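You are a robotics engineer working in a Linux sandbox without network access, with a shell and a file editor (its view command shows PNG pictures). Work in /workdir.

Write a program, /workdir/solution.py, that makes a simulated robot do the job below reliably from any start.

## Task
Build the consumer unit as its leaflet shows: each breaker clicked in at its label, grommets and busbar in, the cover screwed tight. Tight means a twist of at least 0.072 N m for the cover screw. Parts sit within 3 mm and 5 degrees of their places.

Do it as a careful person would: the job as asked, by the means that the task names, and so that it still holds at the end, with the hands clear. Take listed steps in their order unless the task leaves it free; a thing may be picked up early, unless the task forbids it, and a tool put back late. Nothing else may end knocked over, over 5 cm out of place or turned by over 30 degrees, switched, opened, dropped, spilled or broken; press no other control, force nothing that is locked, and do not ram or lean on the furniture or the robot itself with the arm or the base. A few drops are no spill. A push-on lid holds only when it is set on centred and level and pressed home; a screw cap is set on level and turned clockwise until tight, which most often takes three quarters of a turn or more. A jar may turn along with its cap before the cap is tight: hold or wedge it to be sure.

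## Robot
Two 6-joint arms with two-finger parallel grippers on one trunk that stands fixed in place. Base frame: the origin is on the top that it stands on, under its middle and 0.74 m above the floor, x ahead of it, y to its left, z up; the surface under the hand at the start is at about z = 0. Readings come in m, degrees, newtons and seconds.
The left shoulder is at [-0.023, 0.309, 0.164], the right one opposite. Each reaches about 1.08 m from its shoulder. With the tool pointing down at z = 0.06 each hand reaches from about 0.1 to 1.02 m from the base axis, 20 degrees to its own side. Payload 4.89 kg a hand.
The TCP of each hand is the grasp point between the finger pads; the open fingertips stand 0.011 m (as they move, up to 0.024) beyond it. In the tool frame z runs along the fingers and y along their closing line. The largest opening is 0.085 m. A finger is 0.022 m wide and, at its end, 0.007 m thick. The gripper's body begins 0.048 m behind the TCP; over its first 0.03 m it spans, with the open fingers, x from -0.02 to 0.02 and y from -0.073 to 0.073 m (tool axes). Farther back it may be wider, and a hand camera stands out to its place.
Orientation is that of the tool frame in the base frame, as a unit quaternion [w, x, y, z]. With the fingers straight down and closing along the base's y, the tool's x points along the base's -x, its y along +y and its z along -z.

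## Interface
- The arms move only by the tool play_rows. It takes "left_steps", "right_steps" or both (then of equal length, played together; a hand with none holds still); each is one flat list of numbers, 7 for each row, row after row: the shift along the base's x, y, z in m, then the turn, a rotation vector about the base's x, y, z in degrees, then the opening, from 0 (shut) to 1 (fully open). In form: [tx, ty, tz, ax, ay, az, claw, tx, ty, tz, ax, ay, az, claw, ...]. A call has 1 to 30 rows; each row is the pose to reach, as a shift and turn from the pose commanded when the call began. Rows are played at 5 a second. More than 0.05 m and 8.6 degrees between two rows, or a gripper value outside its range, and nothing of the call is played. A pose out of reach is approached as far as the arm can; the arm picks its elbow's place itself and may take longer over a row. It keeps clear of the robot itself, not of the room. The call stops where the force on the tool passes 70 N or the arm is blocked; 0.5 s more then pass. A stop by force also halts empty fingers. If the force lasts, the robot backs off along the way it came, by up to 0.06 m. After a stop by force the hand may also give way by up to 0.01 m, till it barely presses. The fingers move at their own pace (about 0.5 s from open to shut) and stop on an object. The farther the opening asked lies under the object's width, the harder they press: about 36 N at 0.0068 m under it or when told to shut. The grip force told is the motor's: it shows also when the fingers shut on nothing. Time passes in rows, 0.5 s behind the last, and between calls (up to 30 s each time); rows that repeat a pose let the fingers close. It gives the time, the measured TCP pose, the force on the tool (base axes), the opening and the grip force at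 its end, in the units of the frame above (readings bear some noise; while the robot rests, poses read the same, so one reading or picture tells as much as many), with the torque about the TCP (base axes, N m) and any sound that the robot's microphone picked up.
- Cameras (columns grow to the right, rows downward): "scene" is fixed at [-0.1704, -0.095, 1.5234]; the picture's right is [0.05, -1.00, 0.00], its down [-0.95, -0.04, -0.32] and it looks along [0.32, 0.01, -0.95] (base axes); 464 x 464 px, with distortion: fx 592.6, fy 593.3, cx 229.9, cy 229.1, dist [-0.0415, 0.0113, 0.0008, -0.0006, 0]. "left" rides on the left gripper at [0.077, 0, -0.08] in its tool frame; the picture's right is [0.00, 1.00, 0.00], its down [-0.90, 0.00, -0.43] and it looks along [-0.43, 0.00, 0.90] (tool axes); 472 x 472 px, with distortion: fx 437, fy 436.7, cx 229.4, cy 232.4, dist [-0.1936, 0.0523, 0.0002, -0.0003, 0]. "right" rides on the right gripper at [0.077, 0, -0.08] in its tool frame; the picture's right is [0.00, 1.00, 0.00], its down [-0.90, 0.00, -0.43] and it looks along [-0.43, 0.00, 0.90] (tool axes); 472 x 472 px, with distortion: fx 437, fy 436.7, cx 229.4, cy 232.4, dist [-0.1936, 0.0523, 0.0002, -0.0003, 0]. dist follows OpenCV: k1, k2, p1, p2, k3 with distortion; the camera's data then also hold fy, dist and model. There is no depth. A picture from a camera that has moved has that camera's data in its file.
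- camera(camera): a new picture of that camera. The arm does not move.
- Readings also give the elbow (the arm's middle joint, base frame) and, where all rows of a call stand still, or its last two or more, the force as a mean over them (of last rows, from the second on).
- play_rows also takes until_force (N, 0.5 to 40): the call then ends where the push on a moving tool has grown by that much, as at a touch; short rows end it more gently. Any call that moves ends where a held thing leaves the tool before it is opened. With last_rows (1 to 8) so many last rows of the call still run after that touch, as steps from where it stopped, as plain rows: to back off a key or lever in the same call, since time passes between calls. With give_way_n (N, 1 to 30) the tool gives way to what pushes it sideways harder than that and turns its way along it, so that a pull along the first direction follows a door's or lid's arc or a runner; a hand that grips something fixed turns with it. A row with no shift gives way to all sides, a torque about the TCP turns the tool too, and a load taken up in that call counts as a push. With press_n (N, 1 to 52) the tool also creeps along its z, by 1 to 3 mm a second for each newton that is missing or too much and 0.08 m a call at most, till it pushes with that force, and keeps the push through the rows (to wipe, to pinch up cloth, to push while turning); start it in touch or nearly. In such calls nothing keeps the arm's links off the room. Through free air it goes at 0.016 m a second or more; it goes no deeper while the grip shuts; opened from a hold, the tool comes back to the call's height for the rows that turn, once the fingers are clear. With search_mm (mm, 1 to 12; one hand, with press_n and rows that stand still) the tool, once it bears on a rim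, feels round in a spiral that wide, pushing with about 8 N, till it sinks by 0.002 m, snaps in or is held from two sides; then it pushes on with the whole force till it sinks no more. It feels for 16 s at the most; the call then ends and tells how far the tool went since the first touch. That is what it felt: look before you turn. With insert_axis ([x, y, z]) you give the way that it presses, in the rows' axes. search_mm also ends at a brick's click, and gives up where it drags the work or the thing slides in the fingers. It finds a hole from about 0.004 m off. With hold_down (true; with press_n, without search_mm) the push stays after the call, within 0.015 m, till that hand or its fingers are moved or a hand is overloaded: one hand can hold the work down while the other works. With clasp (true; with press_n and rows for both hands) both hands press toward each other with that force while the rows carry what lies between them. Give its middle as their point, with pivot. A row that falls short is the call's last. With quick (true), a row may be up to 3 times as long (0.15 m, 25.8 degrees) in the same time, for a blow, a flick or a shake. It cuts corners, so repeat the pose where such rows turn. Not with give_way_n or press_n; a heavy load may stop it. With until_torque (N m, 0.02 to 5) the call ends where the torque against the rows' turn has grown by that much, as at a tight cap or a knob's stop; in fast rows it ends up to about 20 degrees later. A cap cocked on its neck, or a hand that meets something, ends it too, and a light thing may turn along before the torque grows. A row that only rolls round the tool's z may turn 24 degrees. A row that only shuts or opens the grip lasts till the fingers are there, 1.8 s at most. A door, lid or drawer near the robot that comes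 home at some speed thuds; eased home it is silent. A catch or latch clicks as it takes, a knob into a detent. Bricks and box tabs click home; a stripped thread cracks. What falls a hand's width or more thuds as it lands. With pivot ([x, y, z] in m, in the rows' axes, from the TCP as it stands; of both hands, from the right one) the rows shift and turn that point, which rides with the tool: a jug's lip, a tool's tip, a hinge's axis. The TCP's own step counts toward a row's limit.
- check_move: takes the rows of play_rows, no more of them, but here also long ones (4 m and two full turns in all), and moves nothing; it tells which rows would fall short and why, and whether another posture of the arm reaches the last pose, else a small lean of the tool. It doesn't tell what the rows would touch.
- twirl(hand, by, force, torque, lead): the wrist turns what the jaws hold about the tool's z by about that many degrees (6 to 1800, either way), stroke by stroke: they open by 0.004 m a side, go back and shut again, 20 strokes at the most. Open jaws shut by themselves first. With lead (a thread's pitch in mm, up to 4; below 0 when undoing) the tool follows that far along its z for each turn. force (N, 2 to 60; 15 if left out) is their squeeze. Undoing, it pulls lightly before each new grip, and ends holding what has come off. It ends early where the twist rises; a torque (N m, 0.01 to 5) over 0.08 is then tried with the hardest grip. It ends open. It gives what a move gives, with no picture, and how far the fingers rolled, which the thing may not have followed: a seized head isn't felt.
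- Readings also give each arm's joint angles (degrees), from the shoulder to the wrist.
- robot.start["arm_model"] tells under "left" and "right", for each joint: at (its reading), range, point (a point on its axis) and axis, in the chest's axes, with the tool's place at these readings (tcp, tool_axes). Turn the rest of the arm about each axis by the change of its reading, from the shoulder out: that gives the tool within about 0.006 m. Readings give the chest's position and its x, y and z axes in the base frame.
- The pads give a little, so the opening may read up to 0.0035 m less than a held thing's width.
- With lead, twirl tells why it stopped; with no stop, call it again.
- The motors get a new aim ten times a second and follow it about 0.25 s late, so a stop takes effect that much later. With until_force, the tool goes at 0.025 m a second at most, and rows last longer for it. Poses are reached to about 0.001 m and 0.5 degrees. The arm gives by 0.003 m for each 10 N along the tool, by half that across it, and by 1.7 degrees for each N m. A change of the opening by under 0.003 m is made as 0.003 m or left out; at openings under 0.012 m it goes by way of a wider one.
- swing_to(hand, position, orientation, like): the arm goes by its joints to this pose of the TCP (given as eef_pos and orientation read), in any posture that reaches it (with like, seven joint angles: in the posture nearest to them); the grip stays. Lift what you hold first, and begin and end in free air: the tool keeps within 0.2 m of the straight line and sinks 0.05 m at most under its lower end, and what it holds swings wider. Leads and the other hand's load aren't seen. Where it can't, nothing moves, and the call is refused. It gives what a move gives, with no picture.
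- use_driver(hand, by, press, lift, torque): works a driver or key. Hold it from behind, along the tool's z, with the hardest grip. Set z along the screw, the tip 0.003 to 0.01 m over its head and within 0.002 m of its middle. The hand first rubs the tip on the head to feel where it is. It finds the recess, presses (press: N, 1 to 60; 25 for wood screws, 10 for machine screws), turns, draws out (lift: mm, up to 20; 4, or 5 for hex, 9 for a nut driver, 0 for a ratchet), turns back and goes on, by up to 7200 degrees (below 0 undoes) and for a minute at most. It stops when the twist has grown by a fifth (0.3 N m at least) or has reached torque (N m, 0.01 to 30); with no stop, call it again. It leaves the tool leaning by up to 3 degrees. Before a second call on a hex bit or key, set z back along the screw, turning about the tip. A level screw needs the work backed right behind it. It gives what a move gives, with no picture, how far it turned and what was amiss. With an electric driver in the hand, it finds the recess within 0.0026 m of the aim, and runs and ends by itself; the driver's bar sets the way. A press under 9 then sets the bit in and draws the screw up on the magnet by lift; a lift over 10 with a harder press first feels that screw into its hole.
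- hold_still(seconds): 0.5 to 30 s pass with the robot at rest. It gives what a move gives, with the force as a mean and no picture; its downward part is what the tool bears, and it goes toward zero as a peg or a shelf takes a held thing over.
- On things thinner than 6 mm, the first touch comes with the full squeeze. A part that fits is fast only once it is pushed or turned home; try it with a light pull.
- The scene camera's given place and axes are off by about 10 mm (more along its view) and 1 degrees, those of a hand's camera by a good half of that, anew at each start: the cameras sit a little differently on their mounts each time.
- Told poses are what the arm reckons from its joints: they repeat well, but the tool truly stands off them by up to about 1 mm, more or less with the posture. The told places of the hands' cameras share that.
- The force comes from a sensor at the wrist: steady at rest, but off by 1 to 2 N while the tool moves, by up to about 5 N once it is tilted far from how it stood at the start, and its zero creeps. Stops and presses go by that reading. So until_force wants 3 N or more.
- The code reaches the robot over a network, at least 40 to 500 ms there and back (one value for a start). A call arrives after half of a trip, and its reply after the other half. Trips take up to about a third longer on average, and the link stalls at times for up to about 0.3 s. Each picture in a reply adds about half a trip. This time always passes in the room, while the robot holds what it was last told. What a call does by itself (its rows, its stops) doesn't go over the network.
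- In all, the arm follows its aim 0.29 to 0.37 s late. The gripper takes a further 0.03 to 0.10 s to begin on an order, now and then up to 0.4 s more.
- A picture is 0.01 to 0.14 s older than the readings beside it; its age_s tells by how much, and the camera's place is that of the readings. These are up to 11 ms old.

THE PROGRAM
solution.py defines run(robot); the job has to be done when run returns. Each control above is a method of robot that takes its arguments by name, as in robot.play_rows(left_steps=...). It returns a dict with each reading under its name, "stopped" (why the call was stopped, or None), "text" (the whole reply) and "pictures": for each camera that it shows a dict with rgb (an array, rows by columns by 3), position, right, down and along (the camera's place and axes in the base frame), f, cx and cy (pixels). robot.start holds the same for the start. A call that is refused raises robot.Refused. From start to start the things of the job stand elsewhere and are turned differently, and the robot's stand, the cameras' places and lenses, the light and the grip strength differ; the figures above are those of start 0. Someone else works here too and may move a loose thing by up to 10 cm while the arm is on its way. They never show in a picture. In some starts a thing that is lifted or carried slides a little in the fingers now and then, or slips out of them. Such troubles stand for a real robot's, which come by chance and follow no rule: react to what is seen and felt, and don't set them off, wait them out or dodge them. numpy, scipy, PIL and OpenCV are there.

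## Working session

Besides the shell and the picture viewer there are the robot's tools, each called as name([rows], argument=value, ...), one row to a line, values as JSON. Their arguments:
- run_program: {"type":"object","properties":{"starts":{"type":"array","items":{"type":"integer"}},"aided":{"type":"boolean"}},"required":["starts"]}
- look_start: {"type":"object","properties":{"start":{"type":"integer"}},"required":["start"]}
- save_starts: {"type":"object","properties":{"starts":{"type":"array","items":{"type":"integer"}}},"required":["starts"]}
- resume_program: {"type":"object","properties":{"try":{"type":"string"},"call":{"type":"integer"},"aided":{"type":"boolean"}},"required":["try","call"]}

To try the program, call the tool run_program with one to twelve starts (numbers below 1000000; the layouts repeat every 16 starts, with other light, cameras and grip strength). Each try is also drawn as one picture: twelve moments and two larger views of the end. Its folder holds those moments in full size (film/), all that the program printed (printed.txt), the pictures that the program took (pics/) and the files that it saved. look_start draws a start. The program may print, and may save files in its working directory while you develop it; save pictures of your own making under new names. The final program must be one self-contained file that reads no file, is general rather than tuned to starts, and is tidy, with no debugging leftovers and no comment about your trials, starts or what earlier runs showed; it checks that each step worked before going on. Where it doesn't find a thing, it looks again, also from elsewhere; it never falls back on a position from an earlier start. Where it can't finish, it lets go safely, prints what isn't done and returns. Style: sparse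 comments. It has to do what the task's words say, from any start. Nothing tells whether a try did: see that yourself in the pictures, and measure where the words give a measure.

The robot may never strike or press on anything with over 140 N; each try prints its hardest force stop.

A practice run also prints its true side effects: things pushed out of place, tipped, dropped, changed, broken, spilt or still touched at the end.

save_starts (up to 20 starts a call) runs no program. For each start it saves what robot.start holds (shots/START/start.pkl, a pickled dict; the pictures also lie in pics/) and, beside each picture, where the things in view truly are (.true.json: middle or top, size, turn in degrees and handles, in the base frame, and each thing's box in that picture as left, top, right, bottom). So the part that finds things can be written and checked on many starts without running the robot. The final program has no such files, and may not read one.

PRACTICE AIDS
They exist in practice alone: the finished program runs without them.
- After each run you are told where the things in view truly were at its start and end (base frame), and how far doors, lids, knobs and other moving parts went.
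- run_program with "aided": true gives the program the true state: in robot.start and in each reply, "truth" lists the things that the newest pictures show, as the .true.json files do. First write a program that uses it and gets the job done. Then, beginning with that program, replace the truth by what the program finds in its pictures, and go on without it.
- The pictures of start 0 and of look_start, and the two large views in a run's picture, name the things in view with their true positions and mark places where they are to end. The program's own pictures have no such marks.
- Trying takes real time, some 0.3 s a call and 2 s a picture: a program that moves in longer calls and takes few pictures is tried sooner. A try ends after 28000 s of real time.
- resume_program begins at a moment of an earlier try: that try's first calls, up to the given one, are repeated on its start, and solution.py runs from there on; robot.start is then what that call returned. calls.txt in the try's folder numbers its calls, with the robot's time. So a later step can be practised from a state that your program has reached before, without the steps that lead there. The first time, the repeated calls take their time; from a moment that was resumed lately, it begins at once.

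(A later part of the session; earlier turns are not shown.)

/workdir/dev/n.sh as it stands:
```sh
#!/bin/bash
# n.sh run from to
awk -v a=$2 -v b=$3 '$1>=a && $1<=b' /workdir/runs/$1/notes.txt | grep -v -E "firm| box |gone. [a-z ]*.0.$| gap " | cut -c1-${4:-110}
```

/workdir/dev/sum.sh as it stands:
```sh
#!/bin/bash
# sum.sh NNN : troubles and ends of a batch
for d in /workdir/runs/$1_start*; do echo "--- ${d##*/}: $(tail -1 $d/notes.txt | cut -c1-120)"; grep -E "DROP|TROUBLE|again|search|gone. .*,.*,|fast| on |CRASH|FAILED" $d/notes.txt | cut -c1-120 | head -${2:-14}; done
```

run_program(starts=[73,74,75,76,77,78,79,80], aided=true)

```text
start 73: the program ran to its end; ended at 1344 s after 504 calls; force stops 0; side effects: none; picture: runs/039_start73/film.png
truly, at the start (base frame, m): comb busbar middle [0.182, -0.067, 0.005], turned 8.0 degrees; cable grommet middle [0.073, 0.223, 0.015], turned -156.0 degrees; cable grommet middle [0.128, 0.14, 0.015], turned -91.0 degrees; cable grommet middle [0.175, 0.071, 0.015], turned -124.0 degrees; consumer unit cover middle [0.378, 0.325, 0.013], turned -85.0 degrees; main switch middle [0.295, -0.41, 0.018], turned 44.0 degrees; earth leakage breaker middle [0.158, -0.141, 0.018], turned -133.0 degrees; oven breaker middle [0.144, -0.228, 0.041], turned -75.0 degrees; hob breaker middle [0.299, -0.155, 0.041], turned -84.0 degrees; socket breaker middle [0.348, -0.307, 0.041], turned -100.0 degrees; fan breaker middle [0.267, -0.227, 0.041], turned -111.0 degrees; lighting breaker middle [0.387, -0.253, 0.041], turned -68.0 degrees; blanking piece middle [0.189, -0.3, 0.036], turned -96.0 degrees; consumer unit leaflet middle [0.602, 0.105, 0.133], turned -88.0 degrees; electric cross screwdriver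 middle [0.508, -0.229, 0.159], turned -71.0 degrees; tool block middle [0.509, -0.229, 0.035], turned -71.0 degrees
truly, at the end (base frame, m): cable grommet middle [0.429, -0.024, 0.067], turned -90.0 degrees; cable grommet middle [0.429, 0.095, 0.067], turned -90.0 degrees; cable grommet middle [0.429, 0.035, 0.067], turned 90.0 degrees; consumer unit cover middle [0.355, 0.035, 0.09], turned -90.0 degrees; main switch middle [0.355, 0.107, 0.058], turned -90.0 degrees; earth leakage breaker middle [0.355, 0.071, 0.058], turned -90.0 degrees; oven breaker middle [0.355, 0.044, 0.058], turned -90.0 degrees; hob breaker middle [0.355, 0.026, 0.058], turned -90.0 degrees; socket breaker middle [0.355, 0.008, 0.058], turned -90.0 degrees; fan breaker middle [0.355, -0.01, 0.058], turned -90.0 degrees; lighting breaker middle [0.355, -0.028, 0.058], turned -90.0 degrees; blanking piece middle [0.355, -0.046, 0.053], turned 90.0 degrees; cover screw middle [0.355, -0.069, 0.081], turned 178.0 degrees; cover screw middle [0.355, 0.139, 0.081], turned -69.0 degrees
truly, parts that move: way bar (green end pushed in: it drives in; red: o slides from -5 (shut) to 5 (open) mm: 5 at the start, 5 to 5 on the way, 5 at the end

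start 74: the program ran to its end; ended at 376 s after 137 calls; force stops 0; side effects: cu grommet2 is still touched; picture: runs/039_start74/film.png
truly, at the start (base frame, m): comb busbar middle [0.16, -0.05, 0.014], turned 83.0 degrees; cable grommet middle [0.12, 0.23, 0.015], turned 90.0 degrees; cable grommet middle [0.11, 0.147, 0.015], turned 113.0 degrees; cable grommet middle [0.248, 0.092, 0.015], turned -47.0 degrees; consumer unit cover middle [0.341, 0.286, 0.013], turned -90.0 degrees; main switch middle [0.09, -0.161, 0.018], turned -116.0 degrees; earth leakage breaker middle [0.252, -0.164, 0.041], turned -163.0 degrees; oven breaker middle [0.188, -0.317, 0.041], turned -96.0 degrees; hob breaker middle [0.387, -0.207, 0.041], turned -110.0 degrees; socket breaker middle [0.396, -0.415, 0.041], turned -59.0 degrees; fan breaker middle [0.342, -0.299, 0.041], turned -92.0 degrees; lighting breaker middle [0.266, -0.253, 0.041], turned -101.0 degrees; blanking piece middle [0.266, -0.397, 0.036], turned -78.0 degrees; electric cross screwdriver middle [0.482, -0.291, 0.159], turned -84.0 degrees; consumer unit leaflet middle [0.561, 0.026, 0.133], turned -89.0 degrees; way bar (green end pushed in: it drives in; red: o middle [0.477, -0.291, 0.108], slid to 0.005 (shut -0.005, open 0.005)
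truly, at the end (base frame, m): comb busbar middle [0.16, -0.05, 0.014], turned 83.0 degrees; cable grommet middle [0.429, -0.075, 0.067], turned 90.0 degrees; cable grommet middle [0.429, 0.045, 0.067], turned 90.0 degrees; cable grommet middle [0.14, 0.108, 0.06], turned 0.0 degrees; consumer unit cover middle [0.341, 0.286, 0.013], turned -90.0 degrees; main switch middle [0.09, -0.161, 0.018], turned -116.0 degrees; earth leakage breaker middle [0.252, -0.164, 0.041], turned -163.0 degrees; oven breaker middle [0.188, -0.317, 0.041], turned -96.0 degrees; hob breaker middle [0.387, -0.207, 0.041], turned -110.0 degrees; socket breaker middle [0.396, -0.415, 0.041], turned -59.0 degrees; fan breaker middle [0.342, -0.299, 0.041], turned -92.0 degrees; lighting breaker middle [0.266, -0.253, 0.041], turned -101.0 degrees; blanking piece middle [0.266, -0.397, 0.036], turned -78.0 degrees; cover screw middle [0.072, 0.319, 0.003], turned 160.0 degrees; cover screw middle [0.158, 0.333, 0.004], turned 148.0 degrees; flow meter middle [0.265, 0.5, 0.043], turned -90.0 degrees
truly, parts that move: way bar (green end pushed in: it drives in; red: o slides from -5 (shut) to 5 (open) mm: 5 at the start, 5 to 5 on the way, 5 at the end; electric cross screwdriver shaft turns from 0 (shut) to 360 (open) degrees: 0 at the start, 0 to 0 on the way, 0 at the end
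FAILED grommet 3 the left hand fell short

start 75: the program ran to its end; ended at 1235 s after 455 calls; force stops 0; side effects: none; picture: runs/039_start75/film.png
truly, at the start (base frame, m): comb busbar middle [0.094, -0.014, 0.014], turned -74.0 degrees; cable grommet middle [0.147, 0.28, 0.015], turned 123.0 degrees; cable grommet middle [0.147, 0.209, 0.015], turned -80.0 degrees; consumer unit cover middle [0.362, 0.267, 0.013], turned -96.0 degrees; main switch middle [0.482, -0.426, 0.018], turned 27.0 degrees; earth leakage breaker middle [0.142, -0.157, 0.018], turned 19.0 degrees; oven breaker middle [0.306, -0.311, 0.041], turned -82.0 degrees; hob breaker middle [0.361, -0.208, 0.041], turned -70.0 degrees; socket breaker middle [0.328, -0.422, 0.041], turned -95.0 degrees; fan breaker middle [0.186, -0.273, 0.041], turned -108.0 degrees; lighting breaker middle [0.392, -0.271, 0.041], turned -89.0 degrees; blanking piece middle [0.186, -0.333, 0.036], turned -109.0 degrees; consumer unit leaflet middle [0.61, 0.075, 0.133], turned -93.0 degrees; electric cross screwdriver middle [0.491, -0.283, 0.159], turned -101.0 degrees; way bar (green end pushed in: it drives in; red: o middle [0.487, -0.282, 0.108], slid to 0.005 (shut -0.005, open 0.005); tool block middle [0.492, -0.283, 0.035], turned -101.0 degrees
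truly, at the end (base frame, m): cable grommet middle [0.428, 0.045, 0.067], turned 91.0 degrees; cable grommet middle [0.429, -0.015, 0.067], turned 90.0 degrees; cable grommet middle [0.429, -0.075, 0.067], turned -90.0 degrees; consumer unit cover middle [0.355, -0.015, 0.09], turned -90.0 degrees; main switch middle [0.355, 0.057, 0.058], turned -90.0 degrees; earth leakage breaker middle [0.355, 0.021, 0.058], turned -90.0 degrees; oven breaker middle [0.355, -0.006, 0.058], turned -90.0 degrees; hob breaker middle [0.355, -0.024, 0.058], turned -90.0 degrees; socket breaker middle [0.355, -0.042, 0.058], turned -90.0 degrees; fan breaker middle [0.355, -0.06, 0.058], turned -90.0 degrees; lighting breaker middle [0.355, -0.078, 0.058], turned -90.0 degrees; blanking piece middle [0.355, -0.096, 0.053], turned 90.0 degrees; cover screw middle [0.355, -0.119, 0.081], turned 145.0 degrees; cover screw middle [0.355, 0.089, 0.081], turned -41.0 degrees
truly, parts that move: way bar (green end pushed in: it drives in; red: o slides from -5 (shut) to 5 (open) mm: 5 at the start, 5 to 5 on the way, 5 at the end; electric cross screwdriver shaft turns from 0 (shut) to 360 (open) degrees: 0 at the start, 0 to 0 on the way, 0 at the end

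start 76: the program ran to its end; ended at 1418 s after 516 calls; force stops 0; side effects: none; picture: runs/039_start76/film.png
truly, at the start (base frame, m): comb busbar middle [0.129, -0.042, 0.014], turned -33.0 degrees; cable grommet middle [0.175, 0.155, 0.015], turned -164.0 degrees; cable grommet middle [0.101, 0.025, 0.015], turned -148.0 degrees; consumer unit cover middle [0.373, 0.295, 0.013], turned -108.0 degrees; main switch middle [0.359, -0.318, 0.041], turned -87.0 degrees; earth leakage breaker middle [0.15, -0.212, 0.018], turned 172.0 degrees; oven breaker middle [0.183, -0.326, 0.041], turned -97.0 degrees; hob breaker middle [0.369, -0.203, 0.041], turned -87.0 degrees; socket breaker middle [0.355, -0.419, 0.041], turned -91.0 degrees; fan breaker middle [0.253, -0.274, 0.041], turned -96.0 degrees; lighting breaker middle [0.422, -0.264, 0.041], turned -89.0 degrees; blanking piece middle [0.336, -0.382, 0.036], turned -89.0 degrees; cover screw middle [0.182, 0.401, 0.003], turned 50.0 degrees; electric cross screwdriver middle [0.523, -0.306, 0.159], turned -94.0 degrees; way bar (green end pushed in: it drives in; red: o middle [0.519, -0.305, 0.108], slid to 0.005 (shut -0.005, open 0.005); electric cross screwdriver shaft middle [0.524, -0.306, 0.055], turned to 0.0 degrees (shut 0.0, open 360.0)
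truly, at the end (base frame, m): cover screw middle [0.355, -0.119, 0.081], turned 171.0 degrees
truly, parts that move: way bar (green end pushed in: it drives in; red: o slides from -5 (shut) to 5 (open) mm: 5 at the start, 5 to 5 on the way, 5 at the end; electric cross screwdriver shaft turns from 0 (shut) to 360 (open) degrees: 0 at the start, 0 to 0 on the way, 0 at the end

start 77: the program ran to its end; ended at 1349 s after 517 calls; force stops 0; side effects: none; picture: runs/039_start77/film.png
truly, at the start (base frame, m): comb busbar middle [0.21, -0.021, 0.021], turned -90.0 degrees; cable grommet middle [0.052, 0.154, 0.015], turned -49.0 degrees; cable grommet middle [0.292, 0.17, 0.015], turned 26.0 degrees; cable grommet middle [0.21, 0.1, 0.023], turned -90.0 degrees; consumer unit cover middle [0.415, 0.359, 0.013], turned 7.0 degrees; main switch middle [0.283, -0.449, 0.018], turned -133.0 degrees; earth leakage breaker middle [0.151, -0.184, 0.018], turned -108.0 degrees; oven breaker middle [0.228, -0.316, 0.041], turned -82.0 degrees; hob breaker middle [0.257, -0.184, 0.041], turned -102.0 degrees; socket breaker middle [0.353, -0.312, 0.041], turned -103.0 degrees; fan breaker middle [0.258, -0.228, 0.041], turned -89.0 degrees; lighting breaker middle [0.359, -0.204, 0.041], turned -96.0 degrees; blanking piece middle [0.124, -0.291, 0.036], turned -121.0 degrees; cover screw middle [0.254, 0.447, 0.004], turned 133.0 degrees; consumer unit leaflet middle [0.614, 0.015, 0.133], turned -90.0 degrees; electric cross screwdriver middle [0.49, -0.275, 0.159], turned -123.0 degrees
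truly, at the end (base frame, m): cable grommet middle [0.429, 0.045, 0.067], turned -90.0 degrees; cable grommet middle [0.429, -0.075, 0.067], turned 90.0 degrees; cable grommet middle [0.428, -0.015, 0.067], turned -90.0 degrees; consumer unit cover middle [0.355, -0.015, 0.09], turned -90.0 degrees; main switch middle [0.355, 0.057, 0.058], turned -90.0 degrees; earth leakage breaker middle [0.355, 0.021, 0.058], turned -90.0 degrees; oven breaker middle [0.355, -0.006, 0.058], turned -90.0 degrees; hob breaker middle [0.355, -0.024, 0.058], turned -90.0 degrees; socket breaker middle [0.355, -0.042, 0.058], turned -90.0 degrees; fan breaker middle [0.355, -0.06, 0.058], turned -90.0 degrees; lighting breaker middle [0.355, -0.078, 0.058], turned -90.0 degrees; blanking piece middle [0.355, -0.096, 0.053], turned 90.0 degrees; cover screw middle [0.355, 0.089, 0.081], turned 21.0 degrees
truly, parts that move: way bar (green end pushed in: it drives in; red: o slides from -5 (shut) to 5 (open) mm: 5 at the start, 5 to 5 on the way, 5 at the end; electric cross screwdriver shaft turns from 0 (shut) to 360 (open) degrees: 0 at the start, 0 to 0 on the way, 0 at the end

start 78: the program ran to its end; ended at 1420 s after 545 calls; force stops 0; side effects: none; picture: runs/039_start78/film.png
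truly, at the start (base frame, m): comb busbar middle [0.125, -0.204, 0.014], turned 132.0 degrees; cable grommet middle [0.118, -0.012, 0.015], turned -158.0 degrees; cable grommet middle [0.176, -0.111, 0.015], turned -113.0 degrees; cable grommet middle [0.06, -0.169, 0.015], turned -105.0 degrees; consumer unit cover middle [0.378, 0.077, 0.013], turned 113.0 degrees; main switch middle [0.414, -0.521, 0.041], turned -89.0 degrees; earth leakage breaker middle [0.216, -0.383, 0.018], turned 176.0 degrees; oven breaker middle [0.203, -0.524, 0.041], turned -82.0 degrees; hob breaker middle [0.438, -0.411, 0.041], turned -84.0 degrees; socket breaker middle [0.388, -0.582, 0.041], turned -112.0 degrees; fan breaker middle [0.221, -0.465, 0.041], turned -93.0 degrees; lighting breaker middle [0.362, -0.46, 0.041], turned -96.0 degrees; blanking piece middle [0.246, -0.582, 0.036], turned -92.0 degrees; consumer unit leaflet middle [0.612, -0.16, 0.133], turned -89.0 degrees; air vent middle [0.387, 0.298, 0.052], turned -90.0 degrees; flow meter middle [0.325, 0.3, 0.043], turned -90.0 degrees
truly, at the end (base frame, m): consumer unit cover middle [0.355, -0.215, 0.09], turned -90.0 degrees; earth leakage breaker middle [0.355, -0.179, 0.058], turned -90.0 degrees; lighting breaker middle [0.355, -0.278, 0.058], turned -90.0 degrees; blanking piece middle [0.355, -0.296, 0.053], turned 90.0 degrees; cover screw middle [0.355, -0.111, 0.081], turned 11.0 degrees
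truly, parts that move: way bar (green end pushed in: it drives in; red: o slides from -5 (shut) to 5 (open) mm: 5 at the start, 5 to 5 on the way, 5 at the end; electric cross screwdriver shaft turns from 0 (shut) to 360 (open) degrees: 0 at the start, 0 to 0 on the way, 0 at the end

start 79: the program ran to its end; ended at 1250 s after 489 calls; force stops 0; side effects: none; picture: runs/039_start79/film.png
truly, at the start (base frame, m): comb busbar middle [0.187, -0.122, 0.014], turned -179.0 degrees; cable grommet middle [0.131, 0.148, 0.015], turned 77.0 degrees; cable grommet middle [0.111, 0.058, 0.015], turned -94.0 degrees; consumer unit cover middle [0.355, 0.27, 0.013], turned -90.0 degrees; main switch middle [0.359, -0.322, 0.041], turned -94.0 degrees; earth leakage breaker middle [0.031, -0.141, 0.018], turned -66.0 degrees; hob breaker middle [0.495, -0.175, 0.041], turned -89.0 degrees; socket breaker middle [0.255, -0.414, 0.041], turned -81.0 degrees; fan breaker middle [0.269, -0.196, 0.041], turned -106.0 degrees; lighting breaker middle [0.381, -0.22, 0.041], turned -94.0 degrees; blanking piece middle [0.213, -0.36, 0.036], turned -81.0 degrees; electric cross screwdriver middle [0.517, -0.307, 0.159], turned -112.0 degrees; way bar (green end pushed in: it drives in; red: o middle [0.513, -0.305, 0.108], slid to 0.005 (shut -0.005, open 0.005); tool block middle [0.518, -0.307, 0.035], turned -112.0 degrees; box leaflet middle [0.831, -0.19, 0.133], turned 90.0 degrees; consumer unit leaflet middle [0.564, 0.064, 0.133], turned -91.0 degrees
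truly, at the end (base frame, m): cable grommet middle [0.429, 0.045, 0.067], turned 89.0 degrees; cable grommet middle [0.429, -0.075, 0.067], turned 90.0 degrees; cable grommet middle [0.428, -0.015, 0.067], turned -91.0 degrees; consumer unit cover middle [0.355, -0.015, 0.09], turned -90.0 degrees; main switch middle [0.355, 0.057, 0.058], turned -90.0 degrees; earth leakage breaker middle [0.355, 0.021, 0.058], turned -90.0 degrees; oven breaker middle [0.355, -0.006, 0.058], turned -90.0 degrees; hob breaker middle [0.355, -0.024, 0.058], turned -90.0 degrees; socket breaker middle [0.355, -0.042, 0.058], turned -90.0 degrees; fan breaker middle [0.355, -0.06, 0.058], turned -90.0 degrees; lighting breaker middle [0.355, -0.078, 0.058], turned -90.0 degrees; blanking piece middle [0.355, -0.096, 0.053], turned 90.0 degrees; cover screw middle [0.355, -0.119, 0.081], turned 149.0 degrees; cover screw middle [0.355, 0.089, 0.081], turned -37.0 degrees
truly, parts that move: way bar (green end pushed in: it drives in; red: o slides from -5 (shut) to 5 (open) mm: 5 at the start, 5 to 5 on the way, 5 at the end; electric cross screwdriver shaft turns from 0 (shut) to 360 (open) degrees: 0 at the start, 0 to 0 on the way, 0 at the end

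start 80: the program ran to its end; ended at 1163 s after 425 calls; force stops 0; side effects: none; picture: runs/039_start80/film.png
truly, at the start (base frame, m): comb busbar middle [0.121, 0.03, 0.014], turned 97.0 degrees; cable grommet middle [0.248, 0.208, 0.015], turned -46.0 degrees; cable grommet middle [0.084, 0.134, 0.015], turned -62.0 degrees; cable grommet middle [0.175, 0.102, 0.015], turned 36.0 degrees; consumer unit cover middle [0.376, 0.268, 0.013], turned -92.0 degrees; main switch middle [0.485, -0.407, 0.018], turned 166.0 degrees; earth leakage breaker middle [0.183, -0.152, 0.018], turned 86.0 degrees; oven breaker middle [0.184, -0.325, 0.041], turned -94.0 degrees; hob breaker middle [0.436, -0.18, 0.041], turned -83.0 degrees; socket breaker middle [0.371, -0.32, 0.041], turned -82.0 degrees; fan breaker middle [0.188, -0.236, 0.041], turned -96.0 degrees; lighting breaker middle [0.303, -0.24, 0.041], turned -104.0 degrees; blanking piece middle [0.235, -0.376, 0.036], turned -106.0 degrees; cover screw middle [0.131, 0.235, 0.003], turned 109.0 degrees; consumer unit leaflet middle [0.6, 0.086, 0.133], turned -86.0 degrees; electric cross screwdriver middle [0.492, -0.271, 0.159], turned -72.0 degrees
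truly, at the end (base frame, m): consumer unit cover middle [0.355, -0.015, 0.09], turned -90.0 degrees; main switch middle [0.355, 0.057, 0.058], turned -90.0 degrees; earth leakage breaker middle [0.355, 0.021, 0.058], turned -90.0 degrees; oven breaker middle [0.355, -0.006, 0.058], turned -90.0 degrees; hob breaker middle [0.355, -0.024, 0.058], turned -90.0 degrees; socket breaker middle [0.355, -0.042, 0.058], turned -90.0 degrees; fan breaker middle [0.355, -0.06, 0.058], turned -90.0 degrees; lighting breaker middle [0.355, -0.078, 0.058], turned -90.0 degrees; blanking piece middle [0.355, -0.096, 0.053], turned 90.0 degrees; cover screw middle [0.176, 0.473, 0.003], turned -90.0 degrees; cover screw middle [0.131, 0.235, 0.003], turned 109.0 degrees
truly, parts that move: way bar (green end pushed in: it drives in; red: o slides from -5 (shut) to 5 (open) mm: 5 at the start, 5 to 5 on the way, 5 at the end; electric cross screwdriver shaft turns from 0 (shut) to 360 (open) degrees: 0 at the start, 0 to 0 on the way, 0 at the end
FAILED screw 1 stopped in row 6 (left hand): the arm was blocked (arm near the robot's body); the commanded pose is now the measured one
```

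```bash
cd /workdir; dev/sum.sh 039 8; dev/n.sh 039_start74 105 140 190; awk '$1>=112' runs/039_start74/log.txt | cut -c1-260
```

```text
--- 039_start73: 502 == DONE 1337 926 136 366
102 search [-0.48, 1.19, 0.2] [1.0, -0.1, 0.1]
146 TROUBLE something is in the way of the earth leakage breaker
153 search 3 [] [0.16, -0.14, 0.02] [1.0, -0.0, -0.0]
157 TROUBLE something is in the way of the earth leakage breaker
164 search 3 [] [0.16, -0.14, 0.02] [1.0, -0.0, -0.0]
--- 039_start74: 137 STALL [35.2, -28.9, 159.0, 142.6, 73.1, 127.1] [35.2, -26.4, 160.1, 146.2, 73.1, 127.1]
81 search [0.43, -0.22, 0.29] [-0.6, 0.0, 0.1]
96 TROUBLE the grommet slipped
102 search 3 [] [0.16, 0.13, 0.0] [0.0, 1.0, -0.0]
120 TROUBLE the left hand fell short
124 again the left hand fell short
128 again the left hand fell short
132 again the left hand fell short
136 again the left hand fell short
--- 039_start75: 453 == DONE 1228 834 118 374
105 search [-0.47, -0.0, -0.06] [0.1, 0.0, 0.7]
--- 039_start76: 514 == DONE 1411 942 142 367
195 search [-0.2, 0.1, 7.9] [0.3, -2.8, 0.4]
--- 039_start77: 515 == DONE 1341 913 138 371
190 TROUBLE the oven breaker slipped
197 search 3 [] [0.23, -0.32, 0.04] [0.0, -0.0, 1.0]
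241 TROUBLE the socket breaker slipped
248 search 3 [] [0.35, -0.31, 0.04] [-0.0, -0.0, 1.0]
280 search [-0.5, -0.8, 4.2] [3.3, 3.0, 1.3]
360 search [0.16, 0.91, 0.25] [0.8, 0.4, -0.3]
376 TROUBLE the screw has moved
396 search 3 [] [0.16, 0.46, 0.0] [-0.98, 0.0, 0.18]
--- 039_start78: 543 == DONE 1412 973 155 407
165 TROUBLE the earth leakage breaker has moved
172 search 3 [] [0.06, -0.1, 0.02] [1.0, 0.0, -0.01]
--- 039_start79: 487 == DONE 1242 841 119 375
--- 039_start80: 423 == FAILED screw 1 stopped in row 6 (left hand): the arm was blocked (arm near the robot's body); the command
79 search [0.25, 0.73, -0.07] [0.7, -0.1, 1.0]
108 TROUBLE something is in the way of the main switch
115 search 3 [] [0.51, -0.46, 0.02] [1.0, -0.0, -0.01]
169 TROUBLE the earth leakage breaker slipped
175 search 3 [] [0.15, -0.07, 0.02] [1.0, -0.0, -0.01]
392 TROUBLE the right hand fell short
400 TROUBLE the right hand fell short
409 TROUBLE the left hand fell short
107 locate grommet 0.58 [-20.5, -20.6, -0.4] 179.86 
107 plan grommet left False 0.96 1.0
111 locate grommet 0.73 [-1.02, 0.73, -0.17] 0.12 
114 locate grommet 0.69 [0.05, 0.18, -0.75] 0.34 
114 down [0.03, -0.16, 0.84] 0.34
119 in hand 0.8 [-4.8, 0.3, -0.1] [0.1, -33.1, -0.3]
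120 STALL [44.3, -40.2, 158.7, 133.4, 85.9, 164.8] [43.4, -41.3, 160.7, 136.1, 85.0, 164.0]
120 TROUBLE the left hand fell short
123 in hand 0.77 [-0.61, 0.48, 0.16] [-0.01, -0.25, -0.04]
124 STALL [34.7, -29.1, 159.0, 142.1, 72.6, 126.4] [33.1, -29.1, 160.6, 144.1, 71.1, 124.9]
124 again the left hand fell short
127 in hand 0.68 [-0.23, 0.11, -0.28] [-0.03, -0.56, 0.07]
128 STALL [34.8, -29.1, 158.8, 141.8, 72.8, 126.6] [32.7, -29.3, 160.8, 144.3, 70.6, 124.7]
128 again the left hand fell short
131 in hand 0.75 [0.21, -0.76, 0.27] [0.03, 0.53, -0.01]
132 STALL [34.9, -29.1, 159.0, 142.2, 72.8, 126.6] [33.1, -29.1, 160.6, 144.1, 71.0, 124.9]
132 again the left hand fell short
135 in hand 0.67 [0.02, 0.75, -0.11] [-0.03, -0.17, -0.06]
136 STALL [35.2, -28.9, 159.0, 142.6, 73.1, 127.1] [32.9, -29.2, 160.6, 144.0, 70.9, 124.7]
136 again the left hand fell short
136 == FAILED grommet 3 the left hand fell short
137 STALL [35.2, -28.9, 159.0, 142.6, 73.1, 127.1] [35.2, -26.4, 160.1, 146.2, 73.1, 127.1]
112 316.2 play_rows left 6 {'until_force': 20} [0.1603, 0.1278, 0.0841] [-0.8, 0.4, -0.2] 0.048 
113 319.7 play_rows left 13 {'until_force': 6} [0.1608, 0.1274, 0.0247] [-0.1, -0.2, -0.2] 0.048 
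114 319.7 camera left 0 {'camera': 'left'}    taken
115 322.0 play_rows left 3 {} [0.1609, 0.1273, 0.0248] [0.0, 0.3, 0.2] 0.034 
116 327.6 play_rows left 13 {'until_force': 20} [0.1608, 0.1277, 0.1377] [-0.6, 0.7, -0.4] 0.034 
117 333.0 play_rows left 22 {} [0.1349, 0.139, 0.1378] [0.0, -0.4, -0.5] 0.034 
118 336.7 play_rows left 14 {} [0.12, 0.1479, 0.1368] [-0.6, 0.4, 0.1] 0.034 
119 336.7 camera left 0 {'camera': 'left'}    taken
120 340.2 play_rows left 20 {'until_force': 5} [0.1182, 0.1518, 0.0941] [-0.4, 0.0, -0.4] 0.034 
121 342.8 play_rows left 5 {'until_force': 30} [0.1196, 0.1475, 0.1372] [0.1, 0.1, -1.1] 0.034 
122 345.1 play_rows left 6 {} [0.14, 0.1077, 0.1361] [-1.2, 0.9, -0.3] 0.034 
123 345.1 camera left 0 {'camera': 'left'}    taken
124 348.9 play_rows left 20 {'until_force': 5} [0.1403, 0.1131, 0.0793] [-1.1, -0.1, 0.0] 0.034 
125 352.1 play_rows left 6 {'until_force': 30} [0.1396, 0.1083, 0.1366] [0.1, 0.2, -0.7] 0.034 
126 353.6 play_rows left 2 {} [0.1404, 0.1065, 0.1364] [-1.3, 0.8, 0.0] 0.034 
127 353.6 camera left 0 {'camera': 'left'}    taken
128 357.5 play_rows left 20 {'until_force': 5} [0.1404, 0.1134, 0.08] [-1.1, 1.0, 0.3] 0.034 
129 360.6 play_rows left 6 {'until_force': 30} [0.1403, 0.107, 0.1363] [-0.6, 0.8, -0.3] 0.034 
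130 362.3 play_rows left 2 {} [0.1403, 0.107, 0.1362] [-0.2, 0.7, -0.8] 0.034 
131 362.3 camera left 0 {'camera': 'left'}    taken
132 366.2 play_rows left 20 {'until_force': 5} [0.1397, 0.1136, 0.079] [-0.5, 0.6, -0.3] 0.034 
133 369.3 play_rows left 6 {'until_force': 30} [0.1407, 0.1067, 0.1365] [-0.4, 0.8, -0.2] 0.034 
134 370.9 play_rows left 2 {} [0.1399, 0.1075, 0.1367] [-0.3, 0.4, -0.2] 0.034 
135 370.9 camera left 0 {'camera': 'left'}    taken
136 374.7 play_rows left 20 {'until_force': 5} [0.1399, 0.1134, 0.0791] [-1.3, 0.4, -0.5] 0.034 
137 375.8 play_rows left 13 {'until_force': 5} [0.1399, 0.1134, 0.0791] [-1.3, 0.4, -0.4] 0.034 
```

```bash
cd /workdir; dev/n.sh 039_start80 335 430 170 | grep -v free | head -60; awk '$1>=338 && $1<=362' runs/039_start80/log.txt | cut -c1-230
```

```text
337 in hand 0.68 [1.31, 1.61, 0.43] [0.04, 0.46, 0.32]
341 touch [0.17, -0.04, 1.08] [0.0, -0.1, 1.6]
343 press [0.17, -0.24, -0.12] [0.0, 1.0, 5.7] snap
346 seated 0.73 71.6 [0.16, -0.07, 0.46] 0.42
346 == 12 busbar 935 700
346 plan busbar left True 2.63 0.94
348 locate busbar 0.78 [0.73, -0.29, 0.03] 0.0906 
351 locate busbar 0.63 [-0.46, 0.55, -0.32] 0.32 
351 down [0.26, -0.32, 0.45] 0.38
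356 in hand 0.68 [2.97, -0.74, 1.21] [0.35, 1.34, 0.15]
358 touch [0.12, -0.02, -0.43] [0.5, -1.6, 0.5]
360 press [0.32, -0.32, -0.63] [0.4, -0.2, 5.3] 
363 seated 0.81 139.4 [0.22, 0.49, 0.37] 1.04
363 == 13 cover 978 723
363 plan cover left True 1.08 1.0
365 locate cover 0.76 [0.49, -0.04, -0.43] 0.16 
368 locate cover 0.7 [-0.05, 0.01, 0.06] 0.17 
368 down [0.09, -0.12, 0.78] 0.35
372 in hand 0.46 [0.6, 1.22, 0.1] [-0.47, 1.7, -0.51]
374 touch [-0.41, -0.3, 2.22] [0.8, 0.4, -0.3]
376 press [-0.71, 0.3, 1.82] [-0.2, -0.5, 2.1] 
379 seated 0.72 191.4 [0.44, 0.43, 0.03] 0.31
379 == 14 screw 1 1012 741
386 speck [0.18, 0.47, 0.0] 0.77
386 plan screw right False 11.79 0.87
388 locate screw 0.78 [0.0, 0.0, 0.0] 0.0 
391 locate screw 0.76 [0.2, 0.4, 0.0] 0.0 
392 STALL [65.8, 64.8, 39.9, 103.8, 60.0, -91.9] [66.0, 65.3, 39.8, 104.2, 60.0, -91.7]
392 TROUBLE the right hand fell short
393 plan screw right False 11.53 0.87
396 locate screw 0.7 [0.0, 0.0, 0.0] 0.0 
399 locate screw 0.81 [-0.2, -0.4, 0.0] 0.0 
400 STALL [65.8, 64.7, 40.2, 104.3, 60.0, 88.1] [66.0, 65.2, 40.0, 104.3, 60.0, 88.3]
400 TROUBLE the right hand fell short
401 plan screw left False 12.38 0.5
405 locate screw 0.77 [0.0, 0.0, 0.0] 0.0 
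408 locate screw 0.78 [1.4, 0.6, 0.0] 0.0 
409 STALL [-0.8, 6.1, 153.0, 113.3, 133.7, -33.9] [-1.7, 7.0, 153.9, 115.5, 134.6, -34.7]
409 TROUBLE the left hand fell short
410 plan screw left False 6.73 0.87
413 locate screw 0.77 [0.0, 0.0, 0.0] 0.0 
416 locate screw 0.72 [-0.0, 0.0, 0.0] 0.0 
419 down [0.19, 0.1, -0.86] 0.41
421 TROUBLE the screw slipped
423 == FAILED screw 1 stopped in row 6 (left hand): the arm was blocked (arm near the robot's body); the command
338 915.1 play_rows left 7 {'until_force': 5} [0.3548, -0.1025, 0.1583] [0.6, 0.1, 0.8] 0.0447 hardest press of base, trunk or arm so far: 81 N | stops so far: 1
339 916.3 play_rows left 2 {'until_force': 5} [0.3549, -0.1007, 0.1573] [0.8, -0.2, 0.7] 0.0447 hardest press of base, trunk or arm so far: 81 N | stops so far: 1
340 923.1 play_rows left 30 {'until_force': 5} [0.3546, -0.1011, 0.0984] [0.6, 0.2, 0.9] 0.0447 hardest press of base, trunk or arm so far: 81 N | stops so far: 1
341 925.4 play_rows left 8 {'until_force': 5} [0.3548, -0.1007, 0.0902] [0.0, -0.1, 1.6] 0.0447 hardest press of base, trunk or arm so far: 81 N | stops so far: 1 | stopped in row 8 (left hand): the force on the tool changed by as
342 927.8 play_rows left 8 {'press_n': 22, 'insert_axis': [0, 0, -1]} [0.3549, -0.1009, 0.089] [-2.4, 4.8, 22.2] 0.0447 heard: snap | hardest press of base, trunk or arm so far: 81 N | stops so far: 1
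343 929.1 play_rows left 2 {} [0.3548, -0.1009, 0.089] [0.0, 1.0, 5.7] 0.0447 hardest press of base, trunk or arm so far: 81 N | stops so far: 1
344 931.1 play_rows left 3 {} [0.3548, -0.1009, 0.089] [0.8, -0.1, 0.4] 0.0623 hardest press of base, trunk or arm so far: 81 N | stops so far: 1
345 935.4 play_rows left 10 {'until_force': 20} [0.3542, -0.1007, 0.1679] [0.9, -0.1, -0.2] 0.0623 hardest press of base, trunk or arm so far: 81 N | stops so far: 1
346 935.4 camera left 0 {'camera': 'left'}    taken
347 939.9 play_rows left 15 {} [0.1665, 0.0353, 0.13] [1.8, 1.2, 0.0] 0.0357 hardest press of base, trunk or arm so far: 81 N | stops so far: 1
348 939.9 camera left 0 {'camera': 'left'}    taken
349 942.6 play_rows left 5 {'until_force': 20} [0.1551, 0.0331, 0.0968] [2.0, 0.1, 0.6] 0.0357 hardest press of base, trunk or arm so far: 81 N | stops so far: 1
350 946.1 play_rows left 13 {'until_force': 6} [0.1339, 0.0313, 0.0408] [2.0, 0.9, 0.3] 0.0357 hardest press of base, trunk or arm so far: 81 N | stops so far: 1
351 946.1 camera left 0 {'camera': 'left'}    taken
352 948.0 play_rows left 3 {} [0.134, 0.0313, 0.0409] [1.9, 0.3, 1.2] 0.022 hardest press of base, trunk or arm so far: 81 N | stops so far: 1
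353 953.5 play_rows left 13 {'until_force': 20} [0.1337, 0.0314, 0.1538] [2.3, 0.1, -0.2] 0.022 hardest press of base, trunk or arm so far: 81 N | stops so far: 1
354 958.9 play_rows left 22 {} [0.2838, -0.0214, 0.1795] [0.4, -0.6, -0.7] 0.022 hardest press of base, trunk or arm so far: 81 N | stops so far: 1
355 961.4 play_rows left 8 {} [0.3096, -0.0338, 0.1534] [-0.6, -1.3, 0.2] 0.022 hardest press of base, trunk or arm so far: 81 N | stops so far: 1
356 961.4 camera left 0 {'camera': 'left'}    taken
357 965.0 play_rows left 10 {'until_force': 5} [0.3063, -0.0335, 0.1089] [0.9, -1.5, 0.3] 0.022 hardest press of base, trunk or arm so far: 81 N | stops so far: 1
358 967.7 play_rows left 10 {'until_force': 5} [0.3069, -0.0337, 0.0959] [0.5, -1.6, 0.5] 0.022 hardest press of base, trunk or arm so far: 81 N | stops so far: 1 | stopped in row 10 (left hand): the force on the tool changed by a
359 970.1 play_rows left 8 {'press_n': 24, 'insert_axis': [0, 0, -1]} [0.3067, -0.034, 0.0955] [-3.8, 3.7, 23.6] 0.022 hardest press of base, trunk or arm so far: 81 N | stops so far: 1
360 971.4 play_rows left 2 {} [0.3071, -0.034, 0.0957] [0.4, -0.2, 5.3] 0.022 hardest press of base, trunk or arm so far: 81 N | stops so far: 1
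361 973.4 play_rows left 3 {} [0.3071, -0.034, 0.0957] [0.4, -1.7, -0.3] 0.036 hardest press of base, trunk or arm so far: 81 N | stops so far: 1
362 977.7 play_rows left 10 {'until_force': 20} [0.2803, -0.0336, 0.1692] [0.3, -1.0, 0.0] 0.036 hardest press of base, trunk or arm so far: 81 N | stops so far: 1
```

```bash
cd /workdir; grep -n "hardest press" runs/039_start80/log.txt | head -1 | cut -c1-400; f=$(grep "hardest press" runs/039_start80/log.txt | head -1 | cut -d' ' -f1); awk -v f=$f '$1>=f-5 && $1<=f+3' runs/039_start80/log.txt | cut -c1-330; dev/n.sh 039_start80 $((f-12)) $((f+10)) 150; awk '$1>=416' runs/039_start80/log.txt | sed 's/hardest press of base, trunk or arm so far/HP/' | cut -c1-330; echo; grep -l "hardest press" runs/0[23]*/log.txt; grep -l "stops so far" runs/0[23]*/log.txt | tr '\n' ' '
```

```text
140:140 384.5 play_rows right 30 {'until_force': 3} [0.4548, -0.4658, 0.0859] [0.5, 1.1, -1.3] 0.0447 hardest press of base, trunk or arm so far: 81 N | stops so far: 1 | stopped in row 11 (right hand): the arm was blocked (forearm on something outside); the commanded pose is now the measured one
135 364.7 play_rows right 13 {'until_force': 20} [0.4053, -0.4228, 0.1491] [0.6, 0.5, -1.6] 0.0447 
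136 371.2 play_rows right 27 {} [0.4754, -0.4555, 0.239] [0.4, 1.5, -1.0] 0.0447 
137 375.6 play_rows right 18 {} [0.4505, -0.4597, 0.1817] [0.5, 1.1, -0.7] 0.0447 
138 375.6 camera right 0 {'camera': 'right'}    taken
139 380.9 play_rows right 21 {'until_force': 5} [0.4505, -0.4614, 0.0823] [0.4, 1.2, -0.9] 0.0447 
140 384.5 play_rows right 30 {'until_force': 3} [0.4548, -0.4658, 0.0859] [0.5, 1.1, -1.3] 0.0447 hardest press of base, trunk or arm so far: 81 N | stops so far: 1 | stopped in row 11 (right hand): the arm was blocked (forearm on something outside); the commanded pose is now the measured one
141 386.2 play_rows right 3 {} [0.4548, -0.4658, 0.086] [0.5, 1.0, 0.3] 0.0621 hardest press of base, trunk or arm so far: 81 N | stops so far: 1
142 390.7 play_rows right 10 {'until_force': 20} [0.416, -0.402, 0.1302] [1.0, 1.0, 0.3] 0.0621 hardest press of base, trunk or arm so far: 81 N | stops so far: 1
143 397.3 play_rows right 25 {} [0.4629, -0.473, 0.1736] [0.0, 0.1, -0.4] 0.0621 hardest press of base, trunk or arm so far: 81 N | stops so far: 1
128 plan main switch right False -0.0971 0.87
130 locate main switch 0.68 [0.6, -0.34, -0.36] 0.34 
133 locate main switch 0.65 [-0.47, 0.07, 0.06] 0.19 
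133 down [0.75, -0.12, -0.75] 0.22
138 in hand 0.75 [-0.89, 0.38, -0.05] [-0.08, 0.23, -0.08]
140 set [4.0, -4.1, 15.2]
142 plan main switch right True 0.29 1.0
145 locate main switch 0.68 [4.4, -4.2, -0.1] 1.22 
148 locate main switch 0.61 [-0.34, -0.1, 0.32] 0.2 
148 down [0.03, 0.11, 0.01] 0.27
416 1137.0 camera left 0 {'camera': 'left'}    taken
417 1139.3 play_rows left 4 {'until_force': 6} [0.1813, 0.4709, 0.0285] [2.1, 2.2, 0.2] 0.0264 HP: 81 N | stops so far: 1
418 1141.1 play_rows left 5 {} [0.18, 0.4707, 0.0305] [2.0, 1.9, -0.2] 0.0264 HP: 81 N | stops so far: 1
419 1143.4 play_rows left 9 {'until_force': 3} [0.1803, 0.4709, 0.0264] [1.9, 1.4, 0.2] 0.0264 HP: 81 N | stops so far: 1 | stopped in row 8 (left hand): the force on the tool changed by as much as was asked; the commanded pose now lies on the row's line, as far along as the tool got
420 1145.0 play_rows left 3 {} [0.1804, 0.471, 0.0274] [3.3, 1.1, 5.0] 0.0075 HP: 81 N | stops so far: 1
421 1146.4 play_rows left 13 {'until_force': 20} [0.1879, 0.4695, 0.0401] [2.2, 2.1, -0.4] 0.0 HP: 81 N | stops so far: 1 | stopped in row 2 (left hand): the held thing left the tool; the commanded pose is now the measured one
422 1151.4 play_rows left 11 {'until_force': 30} [0.2396, 0.463, 0.1302] [2.4, 1.6, -0.7] 0.0 HP: 81 N | stops so far: 1
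423 1153.1 play_rows left 6 {} [0.2239, 0.4731, 0.1289] [1.9, 0.7, -0.4] 0.0847 HP: 81 N | stops so far: 2 | stopped in row 6 (left hand): the arm was blocked (arm near the robot's body); the commanded pose is now the measured one
424 1158.6 play_rows left 22 {} [0.1765, 0.1979, 0.4024] [1.3, 0.3, -0.1] 0.0847 HP: 81 N | stops so far: 2
425 1163.0 play_rows left 18 {} [-0.1058, 0.2479, 0.5841] [1.6, -0.4, 0.2] 0.0847 HP: 81 N | stops so far: 2

runs/033_start48/log.txt
runs/039_start80/log.txt
runs/028_start13/log.txt runs/033_start48/log.txt runs/036_start70/log.txt runs/039_start80/log.txt 
```

```bash
cd /workdir; sed -n 104,162p src/a_geom.py; cat dev/t_stall.py | head -40; dev/n.sh 039_start74 90 108 190
```

```text
# ---------------------------------------------------------------- the arms

UPPER, FORE, SIDE, WRIST, HAND, SHOULDER_Z = 0.425, 0.392, 0.134, 0.1, 0.242, 0.164
FULL_GAP = 0.085


def tip_reach(gap):
    """How far the fingertips stand beyond the TCP at this opening."""
    return math.sqrt(0.0567 ** 2 - (gap / 2 - 0.0055) ** 2) - 0.032


class Chain:
    """Kinematics of one arm; the right one is the left one mirrored."""

    def __init__(self, model, chest):
        self.base = (np.array(model["point"][0]) + chest) * [1, 1, 0]
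        self.mirror = np.diag([1.0, np.sign(self.base[1]), 1.0])
        self.limits = np.delete(np.array(model["range"]), 2, 0)

    def frames(self, q):
        R1 = rz(-q[0])
        side = -R1[:, 1]
        shoulder = SHOULDER_Z * Z
        elbow = shoulder + UPPER * R1 @ ry(q[1])[:, 2]
        wrist = elbow + FORE * R1 @ ry(q[1] + q[2])[:, 2]
        Rw = R1 @ ry(q[1] + q[2] - q[3])
        R = Rw @ rx(q[4] - 90) @ rz(q[5]) @ DOWN
        tcp = wrist + SIDE * side + WRIST * Rw[:, 0] + HAND * R[:, 2]
        M = self.mirror
        T = pose(M @ tcp + self.base, M @ R @ M)
        return T, M @ side, M @ shoulder + self.base, M @ elbow + self.base, M @ wrist + self.base, M @ Rw[:, 0]

    def fk(self, q):
        return self.frames(q)[0]

    def ik(self, T, flipped=False, margin=3.0):
        M = self.mirror
        R = M @ T[:3, :3] @ M
        w = M @ (T[:3, 3] - self.base) - HAND * R[:, 2]
        r = math.hypot(w[0], w[1])
        if r < SIDE + 0.004:
            return None
        q1 = wrap(-heading(w) - math.degrees(math.asin(SIDE / r)))
        Q = rz(q1) @ R @ DOWN
        lean = -math.degrees(math.asin(min(1, max(-1, Q[1, 2]))))
        pitch, roll = math.degrees(math.atan2(Q[0, 2], Q[2, 2])), math.degrees(math.atan2(Q[1, 0], Q[1, 1]))
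        if flipped:
            lean, pitch, roll = 180 - lean, pitch + 180, roll + 180
        v = rz(q1) @ w - WRIST * ry(pitch)[:, 0] - SHOULDER_Z * Z
        cos = (v[0] ** 2 + v[2] ** 2 - UPPER ** 2 - FORE ** 2) / (2 * UPPER * FORE)
        if abs(cos) >= 1:
            return None
        bend = math.acos(cos)
        q2 = math.degrees(math.atan2(v[0], v[2]) - math.atan2(FORE * math.sin(bend), UPPER + FORE * cos))
        q3 = math.degrees(bend)
        q = np.array([q1, wrap(q2), q3, wrap(q2 + q3 - pitch - 103) + 103, wrap(lean + 90), wrap(roll)])
        if (q < self.limits[:, 0] + margin).any() or (q > self.limits[:, 1] - margin).any():
            return None
        return q
from ins import *
import re
b=load_state(glob.glob('/workdir/runs/022_start0/state_13*')[0])
def pairs(a,q,oq,gap):
    T,upper,fore,wrist=arm_balls(a.chain,q); hand=moved(T,hand_balls(gap)); own=arm_things(a.chain,q); oth=arm_things(a.other.chain,oq)
    N='foot housing upper fore elbow wristtube knuckle gripper'.split(); out=[]
    for gn,g in (('hand',hand),('wrist',wrist),('fore',fore),('upper',upper)):
        T_=[('o.'+n,t) for n,t in zip(N,oth)]+[('mastfoot',MAST[0]),('mast',MAST[1])]
        if gn in('hand','wrist'): T_+=[(n,t) for n,t in zip(N[:3],own)]
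        if gn=='hand': T_+=[('fore',own[3])]
        for n,t in T_:
            d=Solids([t]).gaps(g)+np.where(g[:,3]>.015,.007,0)-SELF_MARGIN; out.append((round(d.min()/MM),gn,int(d.argmin()),n))
    return sorted(out)[:3]
for d in sorted(os.listdir('/workdir/runs')):
    if not os.path.exists(f'/workdir/runs/{d}/rec.pkl') or int(d[:3])<(int(sys.argv[1]) if sys.argv[1:] else 0): continue
    for k,(n,kw,r) in enumerate(records(d)):
        m=re.search(r'(left|right) hand out of reach.*',r.get('text',''))
        if m and n=='play_rows':
            for a in b.arms: a.read(r)
            a=b.arms[HANDS.index(m[1])]; print(d,k,m[1],a.q.round().astype(int).tolist(),round(a.gap,3),pairs(a,a.q,a.other.q,a.gap)[:2],pairs(a,a.q,a.other.q,.085)[:1])
90 locate grommet 0.6 [0.32, -0.38, 0.0] 0.39 
93 locate grommet 0.68 [0.46, -0.48, 0.2] 0.42 
93 down [-0.17, -0.34, 0.07] 0.35
96 TROUBLE the grommet slipped
102    best (('grommet', 'busbar'), np.float64(0.75), [0.16, 0.127, 0.005])
102 search 3 [] [0.16, 0.13, 0.0] [0.0, 1.0, -0.0]
102 plan grommet left False 0.83 1.0
104 locate grommet 0.65 [0.59, -0.8, -0.01] 0.14 
107 locate grommet 0.58 [-20.5, -20.6, -0.4] 179.86 
107 plan grommet left False 0.96 1.0
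```

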